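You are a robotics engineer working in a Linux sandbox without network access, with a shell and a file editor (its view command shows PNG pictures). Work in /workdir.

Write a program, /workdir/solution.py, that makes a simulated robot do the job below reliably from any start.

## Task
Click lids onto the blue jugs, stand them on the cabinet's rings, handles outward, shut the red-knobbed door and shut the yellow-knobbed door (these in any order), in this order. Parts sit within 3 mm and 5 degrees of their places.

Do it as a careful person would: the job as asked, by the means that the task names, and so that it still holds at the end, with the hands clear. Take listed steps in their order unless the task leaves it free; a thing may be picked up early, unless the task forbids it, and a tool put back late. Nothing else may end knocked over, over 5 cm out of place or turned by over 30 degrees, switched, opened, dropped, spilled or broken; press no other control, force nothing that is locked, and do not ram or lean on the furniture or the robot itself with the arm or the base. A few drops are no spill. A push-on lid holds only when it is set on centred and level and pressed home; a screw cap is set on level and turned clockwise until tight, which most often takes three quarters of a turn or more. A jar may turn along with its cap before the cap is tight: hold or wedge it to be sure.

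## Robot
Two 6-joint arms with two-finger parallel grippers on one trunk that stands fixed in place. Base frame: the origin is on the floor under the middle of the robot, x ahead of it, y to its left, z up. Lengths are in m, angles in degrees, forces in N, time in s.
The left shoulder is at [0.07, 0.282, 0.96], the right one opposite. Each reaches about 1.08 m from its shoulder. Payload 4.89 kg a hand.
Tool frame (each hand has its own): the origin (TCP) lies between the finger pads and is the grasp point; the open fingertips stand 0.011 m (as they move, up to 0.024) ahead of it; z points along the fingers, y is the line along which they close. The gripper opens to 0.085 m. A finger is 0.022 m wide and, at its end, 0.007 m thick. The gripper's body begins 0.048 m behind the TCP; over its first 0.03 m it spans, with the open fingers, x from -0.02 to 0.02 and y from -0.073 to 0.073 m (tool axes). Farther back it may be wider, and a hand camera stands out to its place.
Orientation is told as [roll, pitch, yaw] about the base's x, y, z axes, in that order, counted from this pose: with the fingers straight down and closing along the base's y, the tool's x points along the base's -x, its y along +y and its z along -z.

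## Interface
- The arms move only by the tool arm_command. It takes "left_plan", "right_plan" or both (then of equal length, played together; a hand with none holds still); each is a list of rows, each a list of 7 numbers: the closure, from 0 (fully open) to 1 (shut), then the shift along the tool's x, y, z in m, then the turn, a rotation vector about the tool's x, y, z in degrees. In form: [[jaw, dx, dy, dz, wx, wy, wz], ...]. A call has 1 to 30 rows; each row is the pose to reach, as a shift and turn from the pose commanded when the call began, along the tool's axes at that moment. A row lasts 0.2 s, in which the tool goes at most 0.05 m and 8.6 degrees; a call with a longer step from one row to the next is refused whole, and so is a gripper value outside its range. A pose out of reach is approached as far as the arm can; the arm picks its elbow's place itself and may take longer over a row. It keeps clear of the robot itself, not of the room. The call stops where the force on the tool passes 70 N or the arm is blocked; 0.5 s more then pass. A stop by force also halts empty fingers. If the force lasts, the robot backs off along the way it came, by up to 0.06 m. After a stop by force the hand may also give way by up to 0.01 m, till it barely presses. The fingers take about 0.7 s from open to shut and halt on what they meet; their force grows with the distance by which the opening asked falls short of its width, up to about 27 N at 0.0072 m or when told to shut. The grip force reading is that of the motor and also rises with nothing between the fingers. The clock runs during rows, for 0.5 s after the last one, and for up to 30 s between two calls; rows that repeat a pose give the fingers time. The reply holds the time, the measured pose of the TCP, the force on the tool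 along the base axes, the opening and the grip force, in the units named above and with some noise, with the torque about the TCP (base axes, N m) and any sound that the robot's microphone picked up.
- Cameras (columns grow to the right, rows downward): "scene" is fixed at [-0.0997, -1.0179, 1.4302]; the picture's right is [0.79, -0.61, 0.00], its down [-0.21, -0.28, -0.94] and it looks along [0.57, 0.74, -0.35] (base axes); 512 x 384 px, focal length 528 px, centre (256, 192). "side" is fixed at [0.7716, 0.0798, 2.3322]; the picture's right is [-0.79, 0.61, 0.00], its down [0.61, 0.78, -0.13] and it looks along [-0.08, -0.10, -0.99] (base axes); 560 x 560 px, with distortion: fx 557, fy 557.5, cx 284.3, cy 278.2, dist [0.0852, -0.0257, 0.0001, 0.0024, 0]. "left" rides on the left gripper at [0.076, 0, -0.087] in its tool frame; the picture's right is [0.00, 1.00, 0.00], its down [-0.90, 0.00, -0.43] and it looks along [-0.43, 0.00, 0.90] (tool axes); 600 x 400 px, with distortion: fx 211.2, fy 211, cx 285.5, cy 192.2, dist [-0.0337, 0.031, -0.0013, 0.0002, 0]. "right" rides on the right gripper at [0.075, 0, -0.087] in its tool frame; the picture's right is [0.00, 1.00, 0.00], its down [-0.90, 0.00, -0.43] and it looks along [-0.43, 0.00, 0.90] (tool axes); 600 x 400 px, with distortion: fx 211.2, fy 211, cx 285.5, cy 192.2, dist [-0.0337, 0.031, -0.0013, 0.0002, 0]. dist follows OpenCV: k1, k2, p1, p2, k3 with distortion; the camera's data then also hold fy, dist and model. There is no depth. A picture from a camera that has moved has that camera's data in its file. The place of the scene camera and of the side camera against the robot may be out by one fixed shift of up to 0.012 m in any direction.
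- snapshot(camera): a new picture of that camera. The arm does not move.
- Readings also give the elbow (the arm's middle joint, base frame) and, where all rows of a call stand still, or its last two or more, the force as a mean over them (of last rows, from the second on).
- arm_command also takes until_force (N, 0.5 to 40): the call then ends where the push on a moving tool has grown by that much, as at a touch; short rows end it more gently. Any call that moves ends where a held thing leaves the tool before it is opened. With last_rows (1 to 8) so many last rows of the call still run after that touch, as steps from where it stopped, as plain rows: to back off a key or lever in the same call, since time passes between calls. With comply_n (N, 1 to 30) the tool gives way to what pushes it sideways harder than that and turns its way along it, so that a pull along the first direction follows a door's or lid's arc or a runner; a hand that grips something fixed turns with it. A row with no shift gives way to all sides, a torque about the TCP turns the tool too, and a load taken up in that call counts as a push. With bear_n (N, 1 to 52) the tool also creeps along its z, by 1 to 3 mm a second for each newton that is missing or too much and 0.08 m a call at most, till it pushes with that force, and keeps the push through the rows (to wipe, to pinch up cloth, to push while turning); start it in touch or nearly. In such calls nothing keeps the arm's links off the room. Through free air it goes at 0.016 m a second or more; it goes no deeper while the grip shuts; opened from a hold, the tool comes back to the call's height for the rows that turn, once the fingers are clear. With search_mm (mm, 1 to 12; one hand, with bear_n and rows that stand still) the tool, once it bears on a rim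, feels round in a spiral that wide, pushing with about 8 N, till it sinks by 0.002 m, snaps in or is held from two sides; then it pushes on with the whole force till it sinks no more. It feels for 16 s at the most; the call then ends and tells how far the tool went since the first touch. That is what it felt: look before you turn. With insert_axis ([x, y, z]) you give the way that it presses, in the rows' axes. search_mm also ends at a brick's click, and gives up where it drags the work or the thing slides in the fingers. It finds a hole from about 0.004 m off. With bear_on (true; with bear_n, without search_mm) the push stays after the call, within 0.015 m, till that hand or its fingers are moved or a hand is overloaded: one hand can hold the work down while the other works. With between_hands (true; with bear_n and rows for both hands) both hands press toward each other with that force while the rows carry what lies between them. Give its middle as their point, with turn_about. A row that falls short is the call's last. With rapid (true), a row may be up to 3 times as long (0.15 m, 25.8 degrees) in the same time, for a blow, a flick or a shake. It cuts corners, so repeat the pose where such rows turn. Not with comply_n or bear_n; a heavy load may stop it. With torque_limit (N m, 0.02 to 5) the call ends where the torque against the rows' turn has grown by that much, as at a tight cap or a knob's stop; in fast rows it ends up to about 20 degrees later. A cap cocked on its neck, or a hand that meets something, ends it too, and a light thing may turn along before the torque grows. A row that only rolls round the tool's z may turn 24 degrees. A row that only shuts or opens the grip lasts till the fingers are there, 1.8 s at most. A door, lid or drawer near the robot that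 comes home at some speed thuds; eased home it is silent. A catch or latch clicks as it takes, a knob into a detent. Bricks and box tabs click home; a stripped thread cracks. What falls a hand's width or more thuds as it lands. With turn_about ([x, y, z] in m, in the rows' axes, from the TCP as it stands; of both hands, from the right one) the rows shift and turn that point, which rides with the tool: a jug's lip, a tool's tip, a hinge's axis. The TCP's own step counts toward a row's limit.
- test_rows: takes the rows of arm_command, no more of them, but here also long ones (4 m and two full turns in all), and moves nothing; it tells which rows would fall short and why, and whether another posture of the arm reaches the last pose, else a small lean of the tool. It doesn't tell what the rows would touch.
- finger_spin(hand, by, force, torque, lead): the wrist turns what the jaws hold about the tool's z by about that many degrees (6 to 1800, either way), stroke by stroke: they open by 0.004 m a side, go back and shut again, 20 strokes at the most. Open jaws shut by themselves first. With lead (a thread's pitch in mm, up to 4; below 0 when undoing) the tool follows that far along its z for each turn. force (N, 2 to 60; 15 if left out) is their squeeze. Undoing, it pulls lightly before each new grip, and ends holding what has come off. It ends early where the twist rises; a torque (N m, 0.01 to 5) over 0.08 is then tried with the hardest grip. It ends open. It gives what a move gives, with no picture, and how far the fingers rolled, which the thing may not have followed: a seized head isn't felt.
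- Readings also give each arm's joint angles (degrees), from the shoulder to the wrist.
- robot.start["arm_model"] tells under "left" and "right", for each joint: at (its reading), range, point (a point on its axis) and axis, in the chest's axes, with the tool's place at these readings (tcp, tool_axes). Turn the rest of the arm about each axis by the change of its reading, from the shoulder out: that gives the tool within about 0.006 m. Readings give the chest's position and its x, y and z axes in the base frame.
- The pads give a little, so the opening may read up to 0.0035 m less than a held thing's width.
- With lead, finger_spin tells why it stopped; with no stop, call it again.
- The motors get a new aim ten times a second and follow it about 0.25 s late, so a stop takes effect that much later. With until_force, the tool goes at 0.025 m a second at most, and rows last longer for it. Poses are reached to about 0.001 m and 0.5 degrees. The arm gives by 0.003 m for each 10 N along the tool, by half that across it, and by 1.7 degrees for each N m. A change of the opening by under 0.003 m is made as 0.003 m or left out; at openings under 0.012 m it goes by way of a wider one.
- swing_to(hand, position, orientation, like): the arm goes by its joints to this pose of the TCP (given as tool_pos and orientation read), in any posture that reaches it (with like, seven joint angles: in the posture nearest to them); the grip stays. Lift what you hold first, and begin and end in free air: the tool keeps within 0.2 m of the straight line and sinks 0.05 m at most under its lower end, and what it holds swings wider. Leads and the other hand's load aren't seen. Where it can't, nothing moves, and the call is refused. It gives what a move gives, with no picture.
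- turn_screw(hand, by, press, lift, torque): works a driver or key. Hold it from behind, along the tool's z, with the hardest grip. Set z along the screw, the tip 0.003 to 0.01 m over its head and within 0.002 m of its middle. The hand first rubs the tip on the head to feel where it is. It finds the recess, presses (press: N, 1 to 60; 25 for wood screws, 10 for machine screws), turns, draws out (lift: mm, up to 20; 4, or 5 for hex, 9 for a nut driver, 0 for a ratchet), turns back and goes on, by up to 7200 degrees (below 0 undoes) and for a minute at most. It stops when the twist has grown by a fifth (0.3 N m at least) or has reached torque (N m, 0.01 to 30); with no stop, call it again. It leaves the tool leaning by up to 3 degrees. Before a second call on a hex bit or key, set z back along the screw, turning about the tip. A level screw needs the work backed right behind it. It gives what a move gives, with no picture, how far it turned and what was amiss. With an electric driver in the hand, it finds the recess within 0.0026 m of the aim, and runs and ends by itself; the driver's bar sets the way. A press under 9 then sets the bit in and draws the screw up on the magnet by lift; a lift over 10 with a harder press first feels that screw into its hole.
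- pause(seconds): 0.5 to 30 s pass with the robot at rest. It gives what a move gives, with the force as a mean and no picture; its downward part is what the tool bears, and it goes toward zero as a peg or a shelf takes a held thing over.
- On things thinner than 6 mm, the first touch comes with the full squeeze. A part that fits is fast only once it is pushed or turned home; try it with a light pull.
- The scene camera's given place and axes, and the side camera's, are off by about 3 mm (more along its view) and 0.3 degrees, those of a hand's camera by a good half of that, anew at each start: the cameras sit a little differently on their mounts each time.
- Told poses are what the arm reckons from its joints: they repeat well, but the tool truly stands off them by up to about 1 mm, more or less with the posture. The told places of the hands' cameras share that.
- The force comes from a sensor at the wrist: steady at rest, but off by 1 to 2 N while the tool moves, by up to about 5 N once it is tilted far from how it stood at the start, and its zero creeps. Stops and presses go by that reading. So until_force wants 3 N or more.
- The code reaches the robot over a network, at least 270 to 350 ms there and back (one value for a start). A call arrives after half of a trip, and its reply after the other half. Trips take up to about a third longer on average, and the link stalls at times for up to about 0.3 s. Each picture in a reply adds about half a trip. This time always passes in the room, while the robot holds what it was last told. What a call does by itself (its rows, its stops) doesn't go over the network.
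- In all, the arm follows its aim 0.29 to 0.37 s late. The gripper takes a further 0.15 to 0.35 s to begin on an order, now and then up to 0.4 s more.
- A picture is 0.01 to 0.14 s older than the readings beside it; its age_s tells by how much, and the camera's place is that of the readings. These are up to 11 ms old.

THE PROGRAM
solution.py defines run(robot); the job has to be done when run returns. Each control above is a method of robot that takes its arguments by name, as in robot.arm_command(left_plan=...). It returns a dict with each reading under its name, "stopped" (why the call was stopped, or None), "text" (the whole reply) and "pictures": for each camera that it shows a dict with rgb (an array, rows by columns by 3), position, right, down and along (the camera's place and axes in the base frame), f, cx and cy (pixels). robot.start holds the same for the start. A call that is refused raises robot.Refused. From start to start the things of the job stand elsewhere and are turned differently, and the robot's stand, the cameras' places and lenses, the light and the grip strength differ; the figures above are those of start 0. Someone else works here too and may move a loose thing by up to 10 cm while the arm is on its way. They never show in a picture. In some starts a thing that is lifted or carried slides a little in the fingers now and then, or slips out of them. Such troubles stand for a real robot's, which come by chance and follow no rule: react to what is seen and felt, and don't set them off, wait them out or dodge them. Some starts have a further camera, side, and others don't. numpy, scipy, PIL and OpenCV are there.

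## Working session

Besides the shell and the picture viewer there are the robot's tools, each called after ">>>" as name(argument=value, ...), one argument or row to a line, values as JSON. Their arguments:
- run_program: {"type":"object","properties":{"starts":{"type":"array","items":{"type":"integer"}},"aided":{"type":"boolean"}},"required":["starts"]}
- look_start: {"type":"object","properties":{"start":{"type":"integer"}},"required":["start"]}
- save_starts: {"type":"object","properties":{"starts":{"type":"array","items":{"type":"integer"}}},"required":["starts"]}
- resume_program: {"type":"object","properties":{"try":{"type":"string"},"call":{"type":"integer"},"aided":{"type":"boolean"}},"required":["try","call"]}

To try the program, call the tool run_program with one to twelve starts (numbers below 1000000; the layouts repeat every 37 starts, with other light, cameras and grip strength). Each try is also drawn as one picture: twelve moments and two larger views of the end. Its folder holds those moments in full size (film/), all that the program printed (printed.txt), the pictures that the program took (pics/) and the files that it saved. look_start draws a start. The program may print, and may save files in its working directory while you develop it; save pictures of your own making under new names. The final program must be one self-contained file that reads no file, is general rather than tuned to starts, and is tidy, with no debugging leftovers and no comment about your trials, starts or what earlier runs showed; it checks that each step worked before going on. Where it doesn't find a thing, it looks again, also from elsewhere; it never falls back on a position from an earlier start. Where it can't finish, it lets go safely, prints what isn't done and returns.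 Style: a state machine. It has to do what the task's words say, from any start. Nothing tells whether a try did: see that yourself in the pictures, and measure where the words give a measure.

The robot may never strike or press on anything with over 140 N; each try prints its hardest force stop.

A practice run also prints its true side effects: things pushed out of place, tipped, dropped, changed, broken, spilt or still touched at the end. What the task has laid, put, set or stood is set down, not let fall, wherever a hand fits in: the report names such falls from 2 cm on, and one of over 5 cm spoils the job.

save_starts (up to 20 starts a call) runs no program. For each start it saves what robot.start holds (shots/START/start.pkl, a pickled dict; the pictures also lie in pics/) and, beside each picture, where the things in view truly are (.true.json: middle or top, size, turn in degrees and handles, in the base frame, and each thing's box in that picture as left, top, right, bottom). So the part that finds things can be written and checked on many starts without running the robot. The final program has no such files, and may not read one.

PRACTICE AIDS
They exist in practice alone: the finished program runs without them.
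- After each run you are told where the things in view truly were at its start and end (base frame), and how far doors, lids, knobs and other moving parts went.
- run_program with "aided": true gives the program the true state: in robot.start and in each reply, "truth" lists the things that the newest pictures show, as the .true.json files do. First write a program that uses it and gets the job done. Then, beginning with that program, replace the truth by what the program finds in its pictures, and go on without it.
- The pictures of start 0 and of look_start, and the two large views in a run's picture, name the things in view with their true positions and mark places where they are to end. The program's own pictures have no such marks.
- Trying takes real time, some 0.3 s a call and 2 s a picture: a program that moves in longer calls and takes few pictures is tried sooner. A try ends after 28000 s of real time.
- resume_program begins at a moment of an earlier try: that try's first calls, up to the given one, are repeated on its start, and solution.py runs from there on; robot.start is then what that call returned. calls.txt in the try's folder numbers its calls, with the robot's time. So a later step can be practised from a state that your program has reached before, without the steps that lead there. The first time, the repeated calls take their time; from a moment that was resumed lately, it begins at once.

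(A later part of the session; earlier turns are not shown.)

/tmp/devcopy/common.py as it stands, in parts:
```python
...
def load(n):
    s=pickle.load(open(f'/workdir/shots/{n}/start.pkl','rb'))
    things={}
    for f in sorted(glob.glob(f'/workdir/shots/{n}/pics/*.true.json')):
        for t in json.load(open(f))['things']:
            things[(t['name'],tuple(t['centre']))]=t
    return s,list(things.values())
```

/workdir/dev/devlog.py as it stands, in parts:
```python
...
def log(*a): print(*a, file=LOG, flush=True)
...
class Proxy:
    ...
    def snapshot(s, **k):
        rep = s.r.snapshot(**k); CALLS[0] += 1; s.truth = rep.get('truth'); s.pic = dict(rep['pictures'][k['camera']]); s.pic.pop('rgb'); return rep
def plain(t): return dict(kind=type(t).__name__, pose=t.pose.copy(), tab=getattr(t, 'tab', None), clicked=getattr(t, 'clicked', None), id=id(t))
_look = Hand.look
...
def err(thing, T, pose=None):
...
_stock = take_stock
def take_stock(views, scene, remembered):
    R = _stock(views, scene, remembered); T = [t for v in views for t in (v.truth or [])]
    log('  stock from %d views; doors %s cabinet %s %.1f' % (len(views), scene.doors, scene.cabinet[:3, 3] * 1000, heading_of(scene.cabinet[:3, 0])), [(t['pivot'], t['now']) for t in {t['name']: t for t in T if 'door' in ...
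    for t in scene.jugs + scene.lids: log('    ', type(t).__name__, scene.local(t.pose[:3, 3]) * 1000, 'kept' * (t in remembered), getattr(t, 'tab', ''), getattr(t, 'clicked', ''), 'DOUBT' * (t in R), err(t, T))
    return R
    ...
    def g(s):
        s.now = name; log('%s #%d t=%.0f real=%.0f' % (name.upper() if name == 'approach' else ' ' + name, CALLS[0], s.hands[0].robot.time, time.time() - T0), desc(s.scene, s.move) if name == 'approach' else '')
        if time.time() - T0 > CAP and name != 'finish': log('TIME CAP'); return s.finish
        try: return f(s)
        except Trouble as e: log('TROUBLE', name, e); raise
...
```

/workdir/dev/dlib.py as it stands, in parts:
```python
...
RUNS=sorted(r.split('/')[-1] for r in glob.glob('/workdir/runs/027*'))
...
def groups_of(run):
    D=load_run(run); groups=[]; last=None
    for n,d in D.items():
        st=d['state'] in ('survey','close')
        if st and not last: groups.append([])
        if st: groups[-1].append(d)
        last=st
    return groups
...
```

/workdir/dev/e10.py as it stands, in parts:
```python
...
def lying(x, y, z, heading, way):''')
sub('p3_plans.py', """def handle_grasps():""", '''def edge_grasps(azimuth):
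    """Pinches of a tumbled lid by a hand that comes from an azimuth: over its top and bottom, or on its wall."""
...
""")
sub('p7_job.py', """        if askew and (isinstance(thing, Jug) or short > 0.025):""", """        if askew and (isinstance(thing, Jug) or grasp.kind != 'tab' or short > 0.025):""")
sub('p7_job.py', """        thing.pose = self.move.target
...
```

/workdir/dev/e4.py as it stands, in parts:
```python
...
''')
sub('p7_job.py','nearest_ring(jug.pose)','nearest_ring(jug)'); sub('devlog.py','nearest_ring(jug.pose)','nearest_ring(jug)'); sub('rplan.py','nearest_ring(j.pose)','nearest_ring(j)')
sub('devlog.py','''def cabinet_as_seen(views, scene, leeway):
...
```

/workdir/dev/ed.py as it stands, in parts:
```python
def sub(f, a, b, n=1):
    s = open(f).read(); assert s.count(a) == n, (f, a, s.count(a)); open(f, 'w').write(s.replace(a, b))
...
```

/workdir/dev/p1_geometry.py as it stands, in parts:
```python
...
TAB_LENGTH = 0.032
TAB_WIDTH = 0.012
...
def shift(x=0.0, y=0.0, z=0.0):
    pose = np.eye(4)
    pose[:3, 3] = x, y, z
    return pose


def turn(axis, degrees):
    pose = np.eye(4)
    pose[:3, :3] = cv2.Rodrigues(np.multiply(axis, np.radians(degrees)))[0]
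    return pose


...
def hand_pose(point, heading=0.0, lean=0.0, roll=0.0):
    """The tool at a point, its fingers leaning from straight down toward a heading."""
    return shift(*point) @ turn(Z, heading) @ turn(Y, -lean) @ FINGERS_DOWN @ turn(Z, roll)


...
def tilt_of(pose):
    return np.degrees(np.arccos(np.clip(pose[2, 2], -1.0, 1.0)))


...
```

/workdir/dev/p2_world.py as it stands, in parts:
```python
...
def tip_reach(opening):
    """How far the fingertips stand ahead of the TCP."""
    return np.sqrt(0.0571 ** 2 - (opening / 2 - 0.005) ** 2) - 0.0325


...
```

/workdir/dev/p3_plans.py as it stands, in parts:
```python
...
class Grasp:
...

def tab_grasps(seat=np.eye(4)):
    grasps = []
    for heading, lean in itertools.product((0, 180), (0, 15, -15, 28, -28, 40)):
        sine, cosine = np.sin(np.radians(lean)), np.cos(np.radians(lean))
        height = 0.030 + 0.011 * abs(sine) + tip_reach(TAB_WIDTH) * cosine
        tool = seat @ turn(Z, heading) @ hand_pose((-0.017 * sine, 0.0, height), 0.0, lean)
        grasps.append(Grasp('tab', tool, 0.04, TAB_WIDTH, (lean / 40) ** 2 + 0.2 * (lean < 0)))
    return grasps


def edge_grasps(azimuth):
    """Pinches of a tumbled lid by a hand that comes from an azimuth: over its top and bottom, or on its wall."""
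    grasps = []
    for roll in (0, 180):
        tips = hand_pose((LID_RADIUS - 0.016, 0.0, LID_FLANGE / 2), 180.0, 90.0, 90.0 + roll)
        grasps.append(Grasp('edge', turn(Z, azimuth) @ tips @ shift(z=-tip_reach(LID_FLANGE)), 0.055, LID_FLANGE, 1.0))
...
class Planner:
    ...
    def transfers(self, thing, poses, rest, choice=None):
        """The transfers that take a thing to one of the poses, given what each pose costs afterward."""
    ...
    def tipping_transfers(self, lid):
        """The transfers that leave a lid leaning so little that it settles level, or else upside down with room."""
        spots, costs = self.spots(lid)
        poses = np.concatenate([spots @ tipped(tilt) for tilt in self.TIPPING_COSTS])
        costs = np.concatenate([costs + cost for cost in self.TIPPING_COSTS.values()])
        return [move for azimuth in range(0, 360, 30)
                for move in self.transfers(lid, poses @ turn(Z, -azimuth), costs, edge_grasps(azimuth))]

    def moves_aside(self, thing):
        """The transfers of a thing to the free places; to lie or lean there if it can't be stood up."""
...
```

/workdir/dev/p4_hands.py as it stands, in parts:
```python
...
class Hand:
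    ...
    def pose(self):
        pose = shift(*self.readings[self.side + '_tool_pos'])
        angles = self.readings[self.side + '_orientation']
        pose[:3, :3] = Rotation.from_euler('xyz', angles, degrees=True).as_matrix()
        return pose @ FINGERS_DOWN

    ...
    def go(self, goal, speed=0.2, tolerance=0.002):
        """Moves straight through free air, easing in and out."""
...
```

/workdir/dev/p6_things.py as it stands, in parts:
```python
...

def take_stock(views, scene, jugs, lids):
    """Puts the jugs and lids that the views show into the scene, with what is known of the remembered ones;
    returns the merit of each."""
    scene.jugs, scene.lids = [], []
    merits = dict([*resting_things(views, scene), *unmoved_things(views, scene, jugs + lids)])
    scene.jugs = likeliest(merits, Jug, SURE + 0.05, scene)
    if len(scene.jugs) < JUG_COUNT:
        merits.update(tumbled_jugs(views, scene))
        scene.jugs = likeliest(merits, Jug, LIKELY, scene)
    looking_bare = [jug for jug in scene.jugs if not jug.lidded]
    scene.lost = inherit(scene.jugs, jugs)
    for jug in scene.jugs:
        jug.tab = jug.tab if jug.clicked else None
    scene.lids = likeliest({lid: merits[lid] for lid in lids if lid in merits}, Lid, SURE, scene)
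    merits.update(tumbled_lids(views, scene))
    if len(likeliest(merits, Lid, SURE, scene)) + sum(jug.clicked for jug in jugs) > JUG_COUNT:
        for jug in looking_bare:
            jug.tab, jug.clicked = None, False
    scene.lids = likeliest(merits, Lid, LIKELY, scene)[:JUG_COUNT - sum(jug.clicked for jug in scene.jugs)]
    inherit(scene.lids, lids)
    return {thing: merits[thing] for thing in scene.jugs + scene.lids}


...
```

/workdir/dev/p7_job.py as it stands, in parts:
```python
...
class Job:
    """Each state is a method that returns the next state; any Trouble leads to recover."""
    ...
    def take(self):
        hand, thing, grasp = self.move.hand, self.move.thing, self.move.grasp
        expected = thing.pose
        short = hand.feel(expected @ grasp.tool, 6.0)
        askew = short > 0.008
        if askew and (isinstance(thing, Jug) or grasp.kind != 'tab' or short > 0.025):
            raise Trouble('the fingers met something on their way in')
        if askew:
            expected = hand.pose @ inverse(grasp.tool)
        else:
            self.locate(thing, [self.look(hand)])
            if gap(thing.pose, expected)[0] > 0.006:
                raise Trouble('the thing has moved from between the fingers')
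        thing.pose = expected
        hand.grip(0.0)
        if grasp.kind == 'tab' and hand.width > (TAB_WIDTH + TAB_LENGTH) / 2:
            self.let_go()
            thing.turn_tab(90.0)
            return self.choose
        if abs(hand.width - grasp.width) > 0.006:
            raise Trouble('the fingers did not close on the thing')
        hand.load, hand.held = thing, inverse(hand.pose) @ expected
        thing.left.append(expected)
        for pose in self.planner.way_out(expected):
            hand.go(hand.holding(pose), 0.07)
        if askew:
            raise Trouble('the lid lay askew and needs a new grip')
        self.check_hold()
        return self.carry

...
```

```bash
cd /workdir/dev; cat ed.py; python - <<'EOF'
from ed import *
sub('p3_plans.py','''def tab_grasps(seat=np.eye(4)):
    grasps = []
    for heading, lean in itertools.product((0, 180), (0, 15, -15, 28, -28, 40)):
        sine, cosine = np.sin(np.radians(lean)), np.cos(np.radians(lean))
        height = 0.030 + 0.011 * abs(sine) + tip_reach(TAB_WIDTH) * cosine
        tool = seat @ turn(Z, heading) @ hand_pose((-0.017 * sine, 0.0, height), 0.0, lean)
        grasps.append(Grasp('tab', tool, 0.04, TAB_WIDTH, (lean / 40) ** 2 + 0.2 * (lean < 0)))
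    return grasps


def edge_grasps(azimuth):
    """Pinches of a tumbled lid by a hand that comes from an azimuth: over its top and bottom, or on its wall."""
    grasps = []
    for roll in (0, 180):
''','''def over_tab(heading, lean):
    """The tool's pose in a lid's frame, with the fingertips just over the lid's top."""
    sine, cosine = np.sin(np.radians(lean)), np.cos(np.radians(lean))
    height = 0.030 + 0.011 * abs(sine) + tip_reach(TAB_WIDTH) * cosine
    return turn(Z, heading) @ hand_pose((-0.017 * sine, 0.0, height), 0.0, lean)


def tab_grasps(seat=np.eye(4)):
    return [Grasp('tab', seat @ over_tab(heading, lean), 0.04, TAB_WIDTH, (lean / 40) ** 2 + 0.2 * (lean < 0))
            for heading, lean in itertools.product((0, 180), (0, 15, -15, 28, -28, 40))]


def edge_grasps(azimuth):
    """Pinches of a tumbled lid by a hand that comes from an azimuth: of its tab, however that is
    turned, over its top and bottom, or on its wall."""
    grasps = []
    for roll in (0, 180):
        grasps += [Grasp('stub', over_tab(azimuth + 180, lean) @ turn(Z, roll), 0.052, TAB_WIDTH, 1.2)
                   for lean in (40, 60, 85)]
''')
sub('p7_job.py','''        if abs(hand.width - grasp.width) > 0.006:
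''','''        if not grasp.width - 0.006 < hand.width < (TAB_LENGTH if grasp.kind == 'stub' else grasp.width) + 0.006:
''')
EOF
export OMP_NUM_THREADS=1; (timeout 560 python q43.py r 0 24 1 > o1.txt 2>&1 &) ; timeout 560 python q43.py t > o2.txt 2>&1; cat o1.txt o2.txt
```

```text
def sub(f, a, b, n=1):
    s = open(f).read(); assert s.count(a) == n, (f, a, s.count(a)); open(f, 'w').write(s.replace(a, b))
def between_marks(f, a, b, new):
    s = open(f).read(); i = s.index(a); j = s.index(b, i); open(f, 'w').write(s[:i] + new + s[j:])
0 t180 [0.37 0.02 0.02] OK 4s r-Lwall55>87(0.37,-0.13,t38) c6.0
1 t150 [ 0.39 -0.12  0.02] OK 2s r-Ledge67>52(0.37,-0.12,t38) c4.6
2 t78 [ 0.18 -0.13  0.05] OK 2s r-Lstub40>35(0.11,-0.08,t25) c3.9
3 t78 [-0.08 -0.04  0.05] OK 3s r-Lstub38>35(0.11,-0.08,t25) c4.4
4 t180 [0.25 0.14 0.02] FAIL 73s CLEAR r-Ltab0>0(0.11,-0.08) c1.3 CLEAR r-Ltab0>0(-0.11,-0.08) c1.1 CLEAR l-handle10>10(-0.30,0.08) c1.8 CLEAR l-handle10>10(-0.37,-0.06) c1.8
5 t180 [ 0.27 -0.01  0.02] OK 16s CLEAR r-rim15>15(0.49,-0.13) c2.4 r-Lwall55>87(0.37,-0.12,t38) c7.1
38 4 t1 [-0.11 -0.08  0.05] OK 2s r-Ltab1>0(-0.00,-0.08) c2.1
38 5 t78 [-0.2  -0.13  0.04] OK 2s r-Lstub45>15(-0.00,-0.08,t25) c4.1
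39 1 t77 [ 0.07 -0.07  0.04] OK 2s r-Lstub33>35(0.00,-0.09,t25) c3.8
39 2 t14 [ 0.17 -0.06  0.04] OK 3s r-Ltab26>40(0.56,-0.12) c4.6
39 2 t77 [-0.04 -0.08  0.04] OK 2s r-Lstub33>35(-0.11,-0.09,t25) c3.6
41 2 t114 [-0.15 -0.05  0.04] OK 2s r-Ledge24>52(0.00,-0.09,t38) c4.6
41 3 t116 [-0.14 -0.04  0.04] OK 3s r-Ledge26>52(0.11,-0.08,t38) c4.7
41 4 t12 [-0.13 -0.01  0.03] OK 2s r-Ltab40>28(0.11,-0.08) c2.7
42 1 t1 [-0.12 -0.08  0.05] OK 2s r-Ltab1>0(-0.00,-0.09) c2.1
43 5 t153 [0.29 0.02 0.02] OK 55s CLEAR r-handle10>10(0.49,-0.06) c2.1 r-Lwall36>5(0.00,-0.09,t150) c11.8 r-Ledge60>52(0.00,-0.09,t38) c4.1
44 1 t180 [-0.27  0.    0.02] OK 7s l-Lwall25>5(-0.56,0.01,t150) c11.6 l-Ledge60>52(-0.56,0.01,t38) c4.2
46 3 t20 [-0.08 -0.12  0.04] OK 3s r-Ltab20>0(-0.00,-0.09) c1.5
46 4 t5 [-0.09 -0.05  0.05] OK 2s r-Ltab5>0(0.11,-0.09) c2.4
47 3 t49 [-0.3  -0.02  0.16] OK 6s r-Ltab34>15(-0.11,-0.09) c2.1
49 4 t79 [-0.33 -0.01  0.04] OK 11s CLEAR l-handle25>25(-0.49,0.08) c2.0 l-Lstub30>47(-0.30,0.08,t38) c4.1
49 5 t38 [ 0.02 -0.08  0.04] OK 2s r-Ltab2>40(0.11,-0.08) c2.8
```

```bash
cd /workdir/dev; python - <<'EOF'
from ed import *
sub('p3_plans.py','''        return [move for azimuth in range(0, 360, 30)
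                for move in self.transfers(lid, poses @ turn(Z, -azimuth), costs, edge_grasps(azimuth))]
''','''        return [move for azimuth in range(0, 360, 30)
                for move in self.transfers(lid, poses @ turn(Z, -azimuth), costs, edge_grasps(azimuth))
                if move.grasp.kind != 'wall' or tilt_of(move.target) > 90.0]
''')
sub('devlog.py','''def take_stock(views, scene, remembered):
    R = _stock(views, scene, remembered); T =''','''def take_stock(views, scene, jugs, lids):
    t0 = time.time(); R = _stock(views, scene, jugs, lids); remembered = jugs + lids; log('  (stock took %.0fs)' % (time.time() - t0)); T =''')
sub('devlog.py',''''DOUBT' * (t in R), err(t, T))''',''''merit %.2f' % R[t], 'tumbled' * (not t.upright), err(t, T))''')
sub('devlog.py','''clicked=getattr(t, 'clicked', None), id=id(t))''','''clicked=getattr(t, 'clicked', None), upright=t.upright, id=id(t))''')
EOF
cat dlib.py exp10.py rlib.py summ.py; ls ../runs | grep 027; head -20 ../runs/027_start39/calls.txt; ls ../runs/027_start39
```

```text
from rlib import *
def truth_lid(t):
    c = np.array(t['centre'])
    if t['tilt'] < 1: return Lid(standing(*c[:2], c[2] - 0.023, t['yaw'] + 90))
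    up = unit(np.array(t['handles'][0]) - c); h=heading_of(up); P=turn(Z,h)@turn(Y,t['tilt'])
    return Lid(shift(*c)@P@shift(z=-0.023))
def episodes(run):
    """after each drop: (views, truth lids, scene)"""
    D=load_run(run); groups=[]; last=None
    for n,d in D.items():
        st=d['state'] in ('survey','close')
        if st and not last: groups.append([])
        if st: groups[-1].append(d)
        last=st
    for g in groups[1:]:
        T=[]
        for d in g:
            for t in d['truth']:
                if t['name']=='blue lid' and t['centre'][2]>0.6 and all(np.linalg.norm(np.subtract(t['centre'],u['centre']))>0.01 for u in T): T.append(t)
        yield g,T
RUNS=sorted(r.split('/')[-1] for r in glob.glob('/workdir/runs/027*'))
RUNS8=sorted(r.split('/')[-1] for r in glob.glob('/workdir/runs/028*'))
def merged(g,name):
    T=[]
    for d in g[::-1]:
        for t in d['truth']:
            if t['name']==name and t['centre'][2]>0.6 and all(np.linalg.norm(np.subtract(t['centre'],u['centre']))>0.012 for u in T): T.append(t)
    return T
def truth_things(g):
    L=merged(g,'blue lid'); jugs=[]
    for t in merged(g,'small blue jug'):
        c=np.array(t['centre']); h=np.array(t['handles'][0])
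        l=next((l for l in L if abs(np.linalg.norm(l['centre']-c)-0.0795)<0.003 and abs(l['tilt']-t['tilt'])<2),None)
        if l is None: jugs.append(Jug(truth_jug(t))); continue
        L.remove(l); A=np.array([[0.0178,0,0.0735],[0.0805,0,0.093],[0,0,0.151]]); B=np.array([c,h,l['centre']])
        R=Rotation.align_vectors(B-B.mean(0),A-A.mean(0))[0].as_matrix(); P=np.eye(4); P[:3,:3]=R; P[:3,3]=B.mean(0)-R@A.mean(0)
        if t['tilt']<1: P=standing(*P[:3,3],heading_of(P[:3,0]))
        jugs.append(Jug(P,0.0,True))
    return jugs,[truth_lid(l) for l in L]
def groups_of(run):
    D=load_run(run); groups=[]; last=None
    for n,d in D.items():
        st=d['state'] in ('survey','close')
        if st and not last: groups.append([])
        if st: groups[-1].append(d)
        last=st
    return groups
def true_doors(g): return {c:[t['now'] for d in g for t in d['truth'] if t['name']==c+'-knobbed door'][-1] for c in DOOR_SIDE}


# ---- EXPERIMENT: drop lids on their carries and record how they come to rest
import types
def truth_lid(t):
    c = np.array(t['centre'])
    if t['tilt'] < 3: return Lid(standing(*c[:2], c[2] - 0.023, t['yaw'] + 90))
    up = unit(np.array(t['handles'][0]) - c); P = shift(*(c - 0.023 * up)); P[:3, :3] = Rotation.align_vectors([up], [Z])[0].as_matrix(); return Lid(P)
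def run(robot):
    J = JOB[0] = Job(Proxy(robot)); S = J.scene; J.now = 'x'
    J.find_cabinet(); J.survey()
    rng = np.random.default_rng(int(np.sum(robot.start['pictures']['left']['rgb'][::7, ::7].astype(np.int64))))
    bad = []
    for it in range(5):
        try:
            jugs = [j for j in S.jugs if S.steady(j)]
            moves = [m for j in [jugs[rng.integers(len(jugs))]] for m in J.planner.lid_transfers(j, j.pose[:3, 3]) if m.thing not in bad]
            J.move = m = J.planner.best(moves)
            if m is None: continue
            J.approach(); J.take(); hand = m.hand
            way = J.planner.route(hand, hand.holding(J.planner.way_out(m.target)[-1]))
            pts = [hand.aim] + list(way); seg = np.array([gap(a, b)[0] for a, b in zip(pts, pts[1:])])
            at = rng.uniform(0.08, 0.9) * seg.sum(); k = int(np.searchsorted(np.cumsum(seg), at))
            for p in way[:k]: hand.go(p, 0.15)
            part = 1 - (np.cumsum(seg)[k] - at) / seg[k]
            line = between(pts[k], pts[k + 1], 0.022, 4.0); n = int(part * len(line))
            if n > 22: hand.go(line[n - 8], 0.15); line = line[n - 7:]; n = 7
            line = line[:n + 4]; steps = inverse(hand.aim) @ line
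            rows = np.c_[np.where(np.arange(len(line)) >= n - 1, 0.55, 1.0), steps[:, :3, 3], Rotation.from_matrix(steps[:, :3, :3]).as_rotvec(degrees=True)]
            rep = hand.robot.arm_command(**{hand.side + '_plan': rows.tolist()}); hand.readings.update(rep); hand.aim = hand.pose
            where = S.local((line[min(n, len(line) - 1)] @ hand.held)[:3, 3]) * 1000
            hand.opening = 0.04; hand.load = None; S.lids.remove(m.thing); hand.grip(0.0)
        except Trouble as e:
            log('TROUBLE', e); where = None
        J.free_hands(); J.move = None; J.now = 'survey'
        T = {}
        for hand in J.hands:
            for x, y in J.AREAS:
                area = np.r_[circle(0.07, 0.02, 6), circle(0.07, 0.1, 6)] + (-hand.outward * x, y, 0.0)
                for pose in J.planner.viewpoints(hand, apply(S.cabinet, area), 0.43, 34.0, heading_of(S.cabinet[:3, 1]))[:4]:
                    if J.reach(hand, pose):
                        for t in hand.look().truth:
                            if t['name'] == 'blue lid' and all(np.linalg.norm(np.subtract(t['centre'], c)) > 0.01 for c in T): T[tuple(t['centre'])] = t
                        break
        old = [l.middle for l in S.lids]; S.lids = [truth_lid(t) for t in T.values()]; bad = [l for l in S.lids if tilt_of(l.pose) > 3 or l.pose[2, 3] < 0.6]
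        new = [(l, t) for l, t in zip(S.lids, T.values()) if all(np.linalg.norm(l.middle - o) > 0.012 for o in old)]
        print('DROP at', where, '->', [(S.local(t['centre']) * 1000, t['tilt']) for l, t in new], 'n', len(T))
        J.now = 'close'
        for l, t in new:
            if l in bad and l.pose[2, 3] > 0.6:
                try: J.close_looks(l)
                except Trouble as e: log('TROUBLE', e)
        if len(bad) == len(S.lids): break
from vlib import *
import glob
class RH:
    def __init__(s,side): s.side=side
def load_run(run):
    D=pickle.load(open(f'/workdir/runs/{run}/dump.pkl','rb'))
    F=sorted([f for f in glob.glob(f'/workdir/runs/{run}/pics/*.png') if '/000_' not in f],key=lambda f:int(f.split('/')[-1].split('_')[0]))
    if len(F)!=len(D): print('pics',len(F),'records',len(D))
    for d,f in zip(D,F): d['file']=f; assert d['side'] in f
    return {d['n']:d for d in D}
def rgb_of(run,d):
    return cv2.imread(d['file'])[...,::-1].copy()
def view_of(run,d,mount=None):
    h=RH(d['side']); h.pose=d['tool']; h.width=d['width']; h.mount=d['mount'] if mount is None else mount
    p=dict(d['pic']); p['rgb']=rgb_of(run,d); v=View(p,h); v.rgb=p['rgb']; v.truth=d['truth']; v.d=d; v.n=d['n']; return v
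def scene_of(d):
    S=Scene(d['cabinet'],dict(d['doors'])); thing=None
    for t in d['things']:
        o=Lid(t['pose']) if t['kind']=='Lid' else Jug(t['pose'],t['tab'],t['clicked'])
        (S.lids if t['kind']=='Lid' else S.jugs).append(o)
        if t['id']==d['thing']: thing=o
    return S,thing
from rlib import *
import re
np.set_printoptions(precision=1, suppress=True, linewidth=200)
for run in sorted(sum([glob.glob('/workdir/runs/'+a+'*') for a in sys.argv[1:]],[])):
    if not os.path.exists(run+'/log.txt'): print(run,'no log'); continue
    L=open(run+'/log.txt').read().splitlines(); name=run.split('/')[-1]
    pecks=sum(bool(re.match(r'\s+feel left 2\d',l)) for l in L); sup=[float(m.group(1)) for l in L if (m:=re.search(r'(?:held #\d+ \w+ sup |/)(0\.\d\d) cnt',l))]
    slips=[l.split()[1] for l in L if l.strip().startswith('held') and (m:=re.search(r'moved \[(.*?)\] ([\d.]+)deg',l)) and (np.linalg.norm(np.fromstring(m.group(1),sep=' '))>3.5)]
    print(name,L[-1],'pecks',pecks,'minsup',sorted(sup)[:2],'slips',len(slips),open(run+'/printed.txt').read()[-300:].replace('\n',' | '))
    for k,l in enumerate(L):
        if 'CRASH' in l or 'TIME CAP' in l or ('stop=' in l and 'touch' not in l and 'stop=None' not in l) or 'thud' in l: print('   ',l.strip()[:200])
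    D=pickle.load(open(run+'/dump.pkl','rb')); I=[d for d in D if d['state']=='inspect' and d['truth']]
    if I:
        T=[t for d in D for t in d['truth'] or []]; P={t['name'][0]:np.array(t['pivot']) for t in T if 'knobbed' in t['name']}
        cab=[t for t in T if t['name']=='jug cabinet']; C=standing(*(P['r']+P['y'])/2,round(heading_of(P['y']-P['r'])))
        if cab: C[:2,3]=(C[:2,3]+np.array(cab[0]['centre'][:2])-0.0785*C[:2,1])/2
        out=[]
        for t in I[-1]['truth']:
            if t['name']=='small blue jug':
                l=apply(inverse(C),truth_jug(t)[:3,3])[:2]; e=min(l-RING_SPOTS,key=np.linalg.norm)*1000; out.append('%s %.0fdeg'%(e,wrap(t['yaw']-heading_of(C[:3,0]))))
        print('    final',' '.join(out))
027_start38
027_start39
027_start41
027_start42
027_start43
027_start44
027_start46
027_start47
027_start49
027_start51
1 2.0 s arm_command
2 5.6 s arm_command
3 7.9 s arm_command
4 8.2 s snapshot
5 10.4 s arm_command
6 13.9 s arm_command
7 17.6 s arm_command
8 17.9 s snapshot
9 22.5 s arm_command
10 28.2 s arm_command
11 28.5 s snapshot
12 31.3 s arm_command
13 31.6 s snapshot
14 38.2 s arm_command
15 38.5 s snapshot
16 44.5 s arm_command
17 44.8 s snapshot
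18 48.2 s arm_command
19 48.5 s snapshot
20 51.4 s arm_command
calls.txt
dump.pkl
film
film.png
log.txt
pics
printed.txt
solution.py
```

```bash
cd /workdir/dev; python - <<'EOF'
from dlib import *
for r in RUNS:
    G=groups_of(r); print(r,[(k,g[0]['n']) for k,g in enumerate(G)])
EOF
ls ../shots | tr '\n' ' '; grep -n "thud\|left the" ../runs/029_start313/printed.txt; ls ../runs/029_start313
cat > shim.py <<'EOF'


# ---- DEV SHIM for resumed runs
_run0 = run
def run(robot):
    print(sorted(robot.start), sorted(robot.start.get('pictures', {})))
    if 'arm_model' not in robot.start or 'left' not in robot.start['pictures'] or 'right' not in robot.start['pictures']:
        st = pickle.load(open('/workdir/shots/%d/start.pkl' % SHIM_START, 'rb'))
        for k in ('arm_model', 'chest position', 'chest axes'): robot.start.setdefault(k, st[k])
        robot.start['pictures'] = {c: robot.snapshot(camera=c)['pictures'][c] for c in ('left', 'right')}
    J = Job(Proxy(robot))
    for h in J.hands:
        if h.pose[2, 3] < 1.12: h.opening = 0.0; h.go(shift(z=1.12 - h.pose[2, 3]) @ h.pose)
        robot.start.update({k: v for k, v in h.readings.items() if k.startswith(h.side)})
    robot.start['pictures'] = {c: robot.snapshot(camera=c)['pictures'][c] for c in ('left', 'right')}
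    _run0(robot)
EOF
cat dev.sh mk.sh
```

```text
027_start38 [(0, 11), (1, 59), (2, 92), (3, 125), (4, 160), (5, 196)]
027_start39 [(0, 11), (1, 59), (2, 98)]
027_start41 [(0, 11), (1, 58), (2, 93), (3, 135), (4, 177), (5, 220)]
027_start42 [(0, 11), (1, 59), (2, 93), (3, 127), (4, 162), (5, 197)]
027_start43 [(0, 11), (1, 60), (2, 95), (3, 131), (4, 167), (5, 203)]
027_start44 [(0, 11), (1, 61), (2, 101), (3, 136), (4, 171), (5, 206)]
027_start46 [(0, 11), (1, 58), (2, 95), (3, 130), (4, 171), (5, 213)]
027_start47 [(0, 11), (1, 60), (2, 95), (3, 132), (4, 171)]
027_start49 [(0, 11), (1, 59), (2, 96), (3, 130), (4, 170), (5, 211)]
027_start51 [(0, 11), (1, 58), (2, 91), (3, 126), (4, 161), (5, 197)]
0 1 10 11 12 13 14 15 16 17 18 19 2 20 21 22 23 24 25 26 27 28 29 3 30 31 32 33 34 35 36 37 38 39 4 5 6 7 8 9 calls.txt
film
film.png
pics
printed.txt
solution.py
#!/bin/bash
cd /workdir/dev; ./mk.sh p[1-7]_*.py devlog.py
#!/bin/bash
cd /workdir/dev; cat "$@" > /workdir/solution.py; python3 -m py_compile /workdir/solution.py
```

>>> save_starts(
  starts=[41,42,43,44,46,47,49,52,55,56,57,58,59,61,62,63,64,66,67],
)

```text
shots/41: start.pkl, pics/000_scene.true.json, pics/000_right.true.json, pics/000_left.true.json, pics/000_side.true.json
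shots/42: start.pkl, pics/000_scene.true.json, pics/000_right.true.json, pics/000_left.true.json, pics/000_side.true.json
shots/43: start.pkl, pics/000_scene.true.json, pics/000_right.true.json, pics/000_left.true.json, pics/000_side.true.json
shots/44: start.pkl, pics/000_scene.true.json, pics/000_right.true.json, pics/000_left.true.json, pics/000_side.true.json
shots/46: start.pkl, pics/000_scene.true.json, pics/000_right.true.json, pics/000_left.true.json, pics/000_side.true.json
shots/47: start.pkl, pics/000_scene.true.json, pics/000_right.true.json, pics/000_left.true.json, pics/000_side.true.json
shots/49: start.pkl, pics/000_scene.true.json, pics/000_right.true.json, pics/000_left.true.json, pics/000_side.true.json
shots/52: start.pkl, pics/000_scene.true.json, pics/000_right.true.json, pics/000_left.true.json, pics/000_side.true.json
shots/55: start.pkl, pics/000_scene.true.json, pics/000_right.true.json, pics/000_left.true.json, pics/000_side.true.json
shots/56: start.pkl, pics/000_scene.true.json, pics/000_right.true.json, pics/000_left.true.json, pics/000_side.true.json
shots/57: start.pkl, pics/000_scene.true.json, pics/000_right.true.json, pics/000_left.true.json, pics/000_side.true.json
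shots/58: start.pkl, pics/000_scene.true.json, pics/000_right.true.json, pics/000_left.true.json, pics/000_side.true.json
shots/59: start.pkl, pics/000_scene.true.json, pics/000_right.true.json, pics/000_left.true.json, pics/000_side.true.json
shots/61: start.pkl, pics/000_scene.true.json, pics/000_right.true.json, pics/000_left.true.json, pics/000_side.true.json
shots/62: start.pkl, pics/000_scene.true.json, pics/000_right.true.json, pics/000_left.true.json, pics/000_side.true.json
shots/63: start.pkl, pics/000_scene.true.json, pics/000_right.true.json, pics/000_left.true.json, pics/000_side.true.json
shots/64: start.pkl, pics/000_scene.true.json, pics/000_right.true.json, pics/000_left.true.json, pics/000_side.true.json
shots/66: start.pkl, pics/000_scene.true.json, pics/000_right.true.json, pics/000_left.true.json, pics/000_side.true.json
shots/67: start.pkl, pics/000_scene.true.json, pics/000_right.true.json, pics/000_left.true.json, pics/000_side.true.json
```

```bash
cd /workdir/dev; cat >> shim.py <<'EOF'
_choose = Job.choose
def choose(s):
    if SHIM_STOP and len(s.scene.lids) == 3 and all(l.upright for l in s.scene.lids) and s.tries['move']: log('ALL UPRIGHT'); return None
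    return _choose(s)
choose.__name__ = 'choose'; Job.choose = choose
EOF
cat > devr.sh <<'EOF'
#!/bin/bash
cd /workdir/dev; echo "SHIM_START = $1; SHIM_STOP = ${2:-0}" > /tmp/shimcfg.py; ./mk.sh p[1-7]_*.py devlog.py /tmp/shimcfg.py shim.py
EOF
chmod +x devr.sh; ./devr.sh 39 1
```

```text
(no output)
```

>>> resume_program(
  try="027_start39",
  call=97,
  aided=true,
)

```text
start 39: the program ran to its end; ended at 1523 s after 439 calls; force stops 0; side effects: none; picture: runs/031_start39/film.png
truly, at the start (base frame, m): small blue jug middle [0.592, 0.366, 0.796], turned 121.0 degrees; small blue jug middle [0.413, 0.25, 0.796], turned 150.0 degrees; small blue jug middle [0.977, -0.262, 0.796], turned -25.0 degrees; blue lid middle [0.542, 0.062, 0.745], turned 128.0 degrees; blue lid middle [0.663, 0.005, 0.745], turned -35.0 degrees; blue lid middle [0.751, -0.083, 0.745], turned 5.0 degrees; red-knobbed door middle [0.526, 0.186, 0.851], turned to 112.0 degrees (shut 0.0, open 120.0); yellow-knobbed door middle [0.843, -0.131, 0.851], turned to 112.0 degrees (shut 0.0, open 120.0); jug cabinet middle [0.8, 0.142, 0.849], turned -45.0 degrees; plastic cup middle [0.799, 0.488, 0.76], turned -55.0 degrees
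truly, at the end (base frame, m): small blue jug middle [0.592, 0.366, 0.796], turned 121.0 degrees; small blue jug middle [0.413, 0.25, 0.796], turned 151.0 degrees; small blue jug middle [0.977, -0.262, 0.796], turned -25.0 degrees; blue lid middle [0.715, 0.029, 0.759], turned 170.0 degrees; blue lid middle [0.608, 0.107, 0.745], turned -41.0 degrees; blue lid middle [0.773, -0.001, 0.745], turned 55.0 degrees; red-knobbed door middle [0.526, 0.186, 0.851], turned to 112.0 degrees (shut 0.0, open 120.0); yellow-knobbed door middle [0.849, -0.133, 0.851], turned to 115.8 degrees (shut 0.0, open 120.0)
truly, parts that move: red-knobbed door turns from 0 (shut) to 120 (open) degrees: 112 at the start, 112 to 112 on the way, 112 at the end; yellow-knobbed door turns from 0 (shut) to 120 (open) degrees: 112 at the start, 112 to 115.8 on the way, 115.8 at the end; left glass door turns from 0 (shut) to 95 (open) degrees: 0 at the start, 0 to 0 on the way, 0 at the end; teal gift box front wall turns from 90 (shut) to 0 (open) degrees: 0 at the start, 0 to 0 on the way, 0 at the end; teal gift box right front ear turns from 90 (shut) to 0 (open) degrees: 0 at the start, 0 to 0 on the way, 0 at the end; teal gift box left front ear turns from 90 (shut) to 0 (open) degrees: 0 at the start, 0 to 0 on the way, 0 at the end; teal gift box right outer wall turns from 90 (shut) to 0 (open) degrees: 0 at the start, 0 to 0 on the way, 0 at the end; teal gift box left outer wall turns from 90 (shut) to 0 (open) degrees: 0 at the start, 0 to 0 on the way, 0 at the end
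['arm_model', 'chest axes', 'chest position', "left joints allow a turn about the tool's z of", 'left_elbow', 'left_ft_force', 'left_ft_torque', 'left_grip_force', 'left_gripper_width', 'left_joint angles', 'left_orientation', 'left_tool_pos', 'pictures', 'right_elbow', 'right_ft_force', 'right_ft_torque', 'right_grip_force', 'right_gripper_width', 'right_joint angles', 'right_orientation', 'right_tool_pos', 'stopped', 'text', 'time', 'truth'] []
carry: a lid nearby has left its place
recover: the right arm fell short of a pose
approach: a lid is not where it was
take: the fingers met something on their way in
take: the fingers met something on their way in
take: the fingers met something on their way in
take: the fingers met something on their way in
take: the fingers met something on their way in
take: the fingers met something on their way in
take: the fingers met something on their way in
Not done: 3 of 3 jugs without a lid.
Not done: 3 of 3 jugs not on a ring.
Not done: the red-knobbed door is not shut.
Not done: the yellow-knobbed door is not shut.
```

```bash
cd /workdir/dev; cut -c1-220 ../runs/031_start39/log.txt | head -150
```

```text
 find_cabinet #1 t=0 real=140 
    door red None [112.0]
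    door yellow None [112.0]
 survey #8 t=263 real=151 
    door red 110.80890969669906 [112.0]
    door yellow 111.4441846083552 [112.0]
  (stock took 15s)
  stock from 14 views; doors {'red': 110.80890969669906, 'yellow': 111.4441846083552} cabinet [744.6  86.8 723.3] -45.1 [([0.614, 0.216, 0.722], 112.0), ([0.874, -0.043, 0.722], 112.0), ([1.483, -0.41, 0.727], 0.0)]
     Jug [-345.4 -137.1    0. ]  None False merit 0.83  err [-0.6  0.1  0.8] [-0.7  0.7  1.3] dyaw -0 tilt 0/0
     Jug [-310.    70.8    0. ]  None False merit 0.75  err [-0.9 -0.4  0.8] [-0.3  0.   1.3] dyaw 0 tilt 0/0
     Jug [404.4 -67.    0. ]  None False merit 0.65  err [-1.7 -1.1  0.8] [-0.8 -2.1  1.3] dyaw 0 tilt 0/0
     Lid [-37.7 -61.5  38.5]    merit 0.76 tumbled err [-1.2 -0.8  0.7]  dyaw -1 tilt 77/78
     Lid [ 125.5 -117.5    0. ]    merit 0.67  err [-0.  -1.   1.3]  dyaw 2 tilt 0/0
     Lid [162.7 -67.8  19. ]    merit 0.58 tumbled err [ 0.2 -1.4  0.5]  dyaw 2 tilt 14/15
  (stock took 16s)
  stock from 18 views; doors {'red': 110.80890969669906, 'yellow': 111.4441846083552} cabinet [744.6  86.8 723.3] -45.1 [([0.614, 0.216, 0.722], 112.0), ([0.874, -0.043, 0.722], 112.0), ([1.483, -0.41, 0.727], 0.0)]
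     Jug [-345.4 -137.1    0. ]  None False merit 0.83  err [-0.6  0.1  0.8] [-0.7  0.7  1.3] dyaw -0 tilt 0/0
     Jug [-310.    70.8    0. ]  None False merit 0.75  err [-0.9 -0.4  0.8] [-0.3  0.   1.3] dyaw 0 tilt 0/0
     Jug [404.4 -67.    0. ]  None False merit 0.65  err [-1.7 -1.1  0.8] [-0.8 -2.1  1.3] dyaw 0 tilt 0/0
     Lid [-37.6 -60.2  37.2]    merit 0.81 tumbled err [-0.1 -0.1 -0.6]  dyaw 2 tilt 77/78
     Lid [ 124.9 -117.7    0. ]    merit 0.66  err [-0.6 -0.8  1.3]  dyaw -1 tilt 0/0
     Lid [161.9 -67.8  19.1]    merit 0.64 tumbled err [-0.5 -0.7  0.6]  dyaw 5 tilt 14/14
    cabinet seen off [-0.   0.1  0.1]
 choose #50 t=382 real=263 
APPROACH #50 t=382 real=265 right Lid stub 19>35 (-0.04,-0.06)>(-0.11,-0.09)  c3.6
    locate #53 Lid n1 sup 0.84/0.84 cnt 86 moved [-0.2 -0.1  0.1] 0.6deg err [-0.2 -0.2 -0.4]  dyaw 2 tilt 77/77
    locate #55 Lid n2 sup 0.87/0.96 cnt 92 moved [-0.2 -0.   2.5] 1.3deg err [-0.4 -0.3  1.7]  dyaw 4 tilt 77/78
 take #56 t=411 real=278 
    locate #58 Lid n1 sup 0.95/0.96 cnt 38 moved [ 0.4  0.8 -0.5] 0.8deg err [-0.1  0.5  1.2]  dyaw 3 tilt 77/78
    held #61 Lid sup 0.90 cnt 61 w 0.0337 Fz 0.1 moved [ 0.1  0.6 -0.4] 0.5deg err [-0.3  0.2  1.2]  dyaw 6 tilt 77/78
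 carry #61 t=419 real=283 
    held #63 Lid sup 0.97 cnt 63 w 0.0337 Fz -0.5 moved [-0.8  0.4 -0.2] 1.2deg err [-0.  -1.1  0.8]  dyaw 1 tilt 24/25
 set_down #63 t=426 real=287 
      #67 r stop='touch' F=[ 0.5 -0.7  0.8] w=0.0337 [] 
    feel left 4.4
    lowered to -2.6
 recover #69 t=438 real=295 
 survey #72 t=448 real=298 
    door red 110.37179275815676 [112.0]
    door yellow 110.48745833357883 [112.0]
  (stock took 20s)
  stock from 8 views; doors {'red': 110.37179275815676, 'yellow': 110.48745833357883} cabinet [744.6  86.8 723.3] -45.1 [([0.614, 0.216, 0.722], 112.0), ([0.874, -0.043, 0.722], 112.0), ([1.483, -0.41, 0.727], 0.0)]
     Jug [-345.2 -137.1    0. ] kept None False merit 0.90  err [-0.6  0.   0.8] [-0.9  0.7  1.3] dyaw 1 tilt 0/0
     Jug [-310.    70.8    0. ] kept None False merit 0.85  err [-0.9 -0.4  0.8] [-0.3  0.1  1.3] dyaw 0 tilt 0/0
     Jug [404.6 -66.7   0. ] kept None False merit 0.73  err [-1.5 -0.9  0.8] [-0.9 -1.8  1.3] dyaw 0 tilt 0/0
     Lid [-111.5  -83.     0. ]    merit 0.78  err [-0.9  0.2  1.3]  dyaw 5 tilt 0/0
     Lid [163.4 -67.1  18.7] kept   merit 0.78 tumbled err [ 1.  -1.4  0.2]  dyaw 3 tilt 14/14
     Lid [ 125.2 -117.1    0. ] kept   merit 0.78  err [ 0.1 -0.6  1.3]  dyaw -1 tilt 0/0
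    cabinet seen off [-0.  -0.   0.3]
 choose #91 t=485 real=337 
APPROACH #91 t=485 real=338 right Lid stub 46>35 (0.16,-0.07)>(0.00,-0.08)  c4.4
    locate #95 Lid n1 sup 0.78/0.78 cnt 92 moved [-1.5  1.1  0.8] 0.1deg err [-0.4 -0.3  1. ]  dyaw 3 tilt 14/14
    locate #97 Lid n2 sup 0.73/0.75 cnt 110 moved [-0.3  0.3  0.2] 1.0deg err [-1.  -0.1  1.4]  dyaw 2 tilt 14/14
 take #98 t=519 real=352 
    locate #100 Lid n1 sup 0.73/0.73 cnt 153 moved [-2.7  0.8  0.6] 2.7deg err [-3.2  0.7  1.8]  dyaw -0 tilt 14/15
    held #103 Lid sup 0.86 cnt 143 w 0.0119 Fz 0.0 moved [0.1 0.5 0.5] 0.3deg err [-2.1  1.   2.5]  dyaw 29 tilt 14/14
 carry #103 t=527 real=358 
TROUBLE carry a lid nearby has left its place
 recover #105 t=530 real=361 
TROUBLE recover the right arm fell short of a pose
 recover #111 t=542 real=372 
      #118 r stop='touch' F=[-0.1 -1.6  7.6] w=0.0160 [] 
    feel left 22.6
    lowered to 15.8
 survey #124 t=569 real=395 
    door red 110.3389422801394 [112.0]
    door yellow 113.59487064670085 [115.8]
  (stock took 17s)
  stock from 8 views; doors {'red': 110.3389422801394, 'yellow': 113.59487064670085} cabinet [744.6  86.8 723.3] -45.1 [([0.614, 0.216, 0.722], 112.0), ([0.874, -0.044, 0.722], 115.8), ([1.483, -0.41, 0.727], 0.0)]
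     Jug [-345.3 -137.     0. ] kept None False merit 0.91  err [-0.5  0.1  0.8] [-0.8  0.8  1.3] dyaw -0 tilt 0/0
     Jug [-310.1   70.8    0. ] kept None False merit 0.84  err [-0.9 -0.3  0.8] [-0.3  0.2  1.3] dyaw 0 tilt 0/0
     Jug [404.6 -66.7   0. ] kept None False merit 0.76  err [-1.5 -1.   0.8] [-0.6 -1.9  1.3] dyaw 0 tilt 0/0
     Lid [-111.3  -83.     0. ] kept   merit 0.89  err [-0.8  0.   1.3]  dyaw 5 tilt 0/0
     Lid [ 78.6 -63.3   0. ]    merit 0.54  err [-0.8 -0.5  1.3]  dyaw -1 tilt 0/0
     Lid [ 14.4 -80.9  43.6]    merit 0.53 tumbled err [  6.7  -5.2 -12.5]  dyaw -44 tilt 24/152
  (stock took 15s)
  stock from 12 views; doors {'red': 110.3389422801394, 'yellow': 113.59487064670085} cabinet [744.6  86.8 723.3] -45.1 [([0.614, 0.216, 0.722], 112.0), ([0.874, -0.044, 0.722], 115.8), ([1.483, -0.41, 0.727], 0.0)]
     Jug [-345.3 -137.     0. ] kept None False merit 0.91  err [-0.5  0.1  0.8] [-0.8  0.8  1.3] dyaw -0 tilt 0/0
     Jug [-310.1   70.9    0. ] kept None False merit 0.84  err [-0.9 -0.3  0.8] [-0.3  0.2  1.3] dyaw 0 tilt 0/0
     Jug [404.6 -66.7   0. ] kept None False merit 0.76  err [-1.5 -1.   0.8] [-0.6 -1.9  1.3] dyaw 0 tilt 0/0
     Lid [-111.2  -81.7    0. ] kept   merit 0.88  err [0.2 0.8 1.3]  dyaw 5 tilt 0/0
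     Lid [ 18.6 -77.5   1.9] kept   merit 0.65 tumbled err [  2.9  -0.5 -10.9]  dyaw 30 tilt 24/1
    door red 110.48243965642325 [112.0]
    door yellow 114.31046971539894 [115.8]
  (stock took 20s)
  stock from 20 views; doors {'red': 110.48243965642325, 'yellow': 114.31046971539894} cabinet [744.6  86.8 723.3] -45.1 [([0.614, 0.216, 0.722], 112.0), ([0.874, -0.044, 0.722], 115.8), ([1.483, -0.41, 0.727], 0.0)]
     Jug [-345. -137.    0.] kept None False merit 1.00  err [-0.2 -0.1  0.8] [-0.2  0.4  1.3] dyaw -1 tilt 0/0
     Jug [-309.5   71.     0. ] kept None False merit 0.87  err [-0.4 -0.7  0.8] [ 0.2 -0.1  1.3] dyaw 0 tilt 0/0
     Jug [404.6 -66.6   0. ] kept None False merit 0.80  err [-1.4 -0.9  0.8] [-0.7 -1.8  1.3] dyaw 0 tilt 0/0
     Lid [-111.2  -81.7    0. ] kept   merit 0.88  err [0.2 0.8 1.3]  dyaw 5 tilt 0/0
     Lid [ 18.4 -77.4   2.5] kept   merit 0.66 tumbled err [  2.8  -0.6 -10.2]  dyaw 27 tilt 24/2
    door red 110.45427487425746 [112.0]
    door yellow 114.27725824877733 [115.8]
  (stock took 21s)
  stock from 28 views; doors {'red': 110.45427487425746, 'yellow': 114.27725824877733} cabinet [744.6  86.8 723.3] -45.1 [([0.614, 0.216, 0.722], 112.0), ([0.874, -0.044, 0.722], 115.8), ([1.483, -0.41, 0.727], 0.0)]
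     Jug [-345.3 -137.     0. ] kept None False merit 1.00  err [-0.4  0.1  0.8] [-0.3  0.6  1.3] dyaw -1 tilt 0/0
     Jug [-310.4   71.6    0. ] kept None False merit 0.84  err [-0.6  0.4  0.8] [0.1 0.9 1.3] dyaw 0 tilt 0/0
     Jug [404.9 -66.7   0. ] kept None False merit 0.83  err [-1.3 -1.2  0.8] [-0.9 -2.   1.3] dyaw -0 tilt 0/0
     Lid [-111.2  -81.8    0. ] kept   merit 0.87  err [0.2 0.9 1.3]  dyaw 5 tilt 0/0
     Lid [ 18.1 -77.4   2.9] kept   merit 0.67 tumbled err [ 2.8 -0.7 -9.9]  dyaw 25 tilt 24/3
    cabinet seen off [-0.1  0.4  0.5]
 choose #195 t=781 real=596 
APPROACH #195 t=781 real=597 right Lid tab 3>0 (0.02,-0.08)>(0.11,-0.08)  c1.2
    locate #199 Lid n1 sup 0.51/0.52 cnt 92 moved [ 1.5 -0.7  0.3] 2.1deg err [ 4.2 -1.5 -9.6]  dyaw 22 tilt 24/3
    locate #202 Lid n2 sup 0.40/0.31 cnt 116 moved [ 0.3  0.5 -0.8] 1.6deg err [  4.4  -1.1 -10.4]  dyaw 21 tilt 24/3
TROUBLE approach a lid is not where it was
 recover #202 t=818 real=615 
 survey #204 t=826 real=619 
    door red 110.2169127109951 [112.0]
    door yellow 113.67565303242495 [115.8]
  (stock took 16s)
  stock from 8 views; doors {'red': 110.2169127109951, 'yellow': 113.67565303242495} cabinet [744.6  86.8 723.3] -45.1 [([0.614, 0.216, 0.722], 112.0), ([0.874, -0.044, 0.722], 115.8), ([1.483, -0.41, 0.727], 0.0)]
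     Jug [-345.2 -137.1    0. ] kept None False merit 0.90  err [-0.6  0.1  0.8] [-1.   0.8  1.3] dyaw -0 tilt 0/0
     Jug [-310.2   70.7    0. ] kept None False merit 0.84  err [-1.1 -0.4  0.8] [-0.4  0.   1.3] dyaw 0 tilt 0/0
     Jug [404.7 -66.8   0. ] kept None False merit 0.74  err [-1.4 -1.1  0.8] [-0.6 -2.1  1.3] dyaw 0 tilt 0/0
     Lid [-111.2  -83.     0. ] kept   merit 0.90  err [-0.7 -0.   1.3]  dyaw 5 tilt 0/0
     Lid [ 14.4 -81.4  43.1]    merit 0.54 tumbled err [  6.6  -5.2 -12.9]  dyaw -82 tilt 24/152
     Lid [ 78.5 -63.2   0. ]    merit 0.54  err [-0.7 -0.4  1.3]  dyaw -1 tilt 0/0
  (stock took 15s)
  stock from 12 views; doors {'red': 110.2169127109951, 'yellow': 113.67565303242495} cabinet [744.6  86.8 723.3] -45.1 [([0.614, 0.216, 0.722], 112.0), ([0.874, -0.044, 0.722], 115.8), ([1.483, -0.41, 0.727], 0.0)]
     Jug [-345.2 -137.1    0. ] kept None False merit 0.90  err [-0.6  0.1  0.8] [-1.   0.8  1.3] dyaw -0 tilt 0/0
     Jug [-310.2   70.7    0. ] kept None False merit 0.84  err [-1.1 -0.4  0.8] [-0.4  0.   1.3] dyaw 0 tilt 0/0
     Jug [404.7 -66.8   0. ] kept None False merit 0.74  err [-1.4 -1.1  0.8] [-0.6 -2.1  1.3] dyaw 0 tilt 0/0
     Lid [-111.3  -82.     0. ] kept   merit 0.87  err [-0.1  0.8  1.3]  dyaw 5 tilt 0/0
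     Lid [ 79.1 -62.7   0. ]    merit 0.65  err [ 0.1 -0.4  1.3]  dyaw 2 tilt 0/0
     Lid [ 11.5 -81.6  41.7]    merit 0.64 tumbled err [  5.7  -2.7 -13.8]  dyaw 17 tilt 24/149
    cabinet seen off [-0.1  0.8  0.4]
 choose #234 t=914 real=702 
APPROACH #234 t=914 real=707 right Lid wall 7>5 (0.01,-0.08)>(-0.49,0.01) lie c11.9
    locate #238 Lid n1 sup 0.73/0.72 cnt 101 moved [-0.2 -0.3 -0.7] 2.5deg err [  5.8  -2.6 -14.5]  dyaw 19 tilt 24/149
    locate #240 Lid n2 sup 0.71/0.79 cnt 113 moved [0.6 0.1 0.5] 0.9deg err [  6.1  -2.6 -14.1]  dyaw 18 tilt 24/149
 take #241 t=946 real=722 
      #242 r stop='touch' F=[ 0.2 -0.3  1.1] w=0.0299 [] 
    feel left 13.3
TROUBLE take the fingers met something on their way in
 recover #242 t=949 real=725 
 survey #245 t=960 real=731 
    door red 110.30672614412295 [112.0]
    door yellow 113.62714622989397 [115.8]
  (stock took 18s)
  stock from 8 views; doors {'red': 110.30672614412295, 'yellow': 113.62714622989397} cabinet [744.6  86.8 723.3] -45.1 [([0.614, 0.216, 0.722], 112.0), ([0.874, -0.044, 0.722], 115.8), ([1.483, -0.41, 0.727], 0.0)]
     Jug [-345.2 -137.2    0. ] kept None False merit 0.90  err [-0.5 -0.   0.8] [-0.8  0.6  1.3] dyaw -0 tilt 0/0
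     Jug [-310.    70.8    0. ] kept None False merit 0.85  err [-0.9 -0.4  0.8] [-0.3 -0.   1.3] dyaw 0 tilt 0/0
     Jug [404.7 -66.8   0. ] kept None False merit 0.75  err [-1.4 -1.2  0.8] [-0.4 -2.2  1.3] dyaw 0 tilt 0/0
     Lid [-111.1  -82.9    0. ] kept   merit 0.90  err [-0.6  0.   1.3]  dyaw 5 tilt 0/0
     Lid [ 79.4 -62.2   0. ] kept   merit 0.85  err [-0.4 -0.3  1.3]  dyaw 2 tilt 0/0
     Lid [ 13.3 -79.9  43. ] kept   merit 0.67 tumbled err [  6.8  -5.2 -12.6]  dyaw 14 tilt 25/150
    cabinet seen off [0.2 0.1 0.2]
 choose #264 t=996 real=774 
APPROACH #264 t=996 real=779 left Lid wall 49>25 (0.01,-0.08)>(-0.49,-0.06) lie c12.1
```

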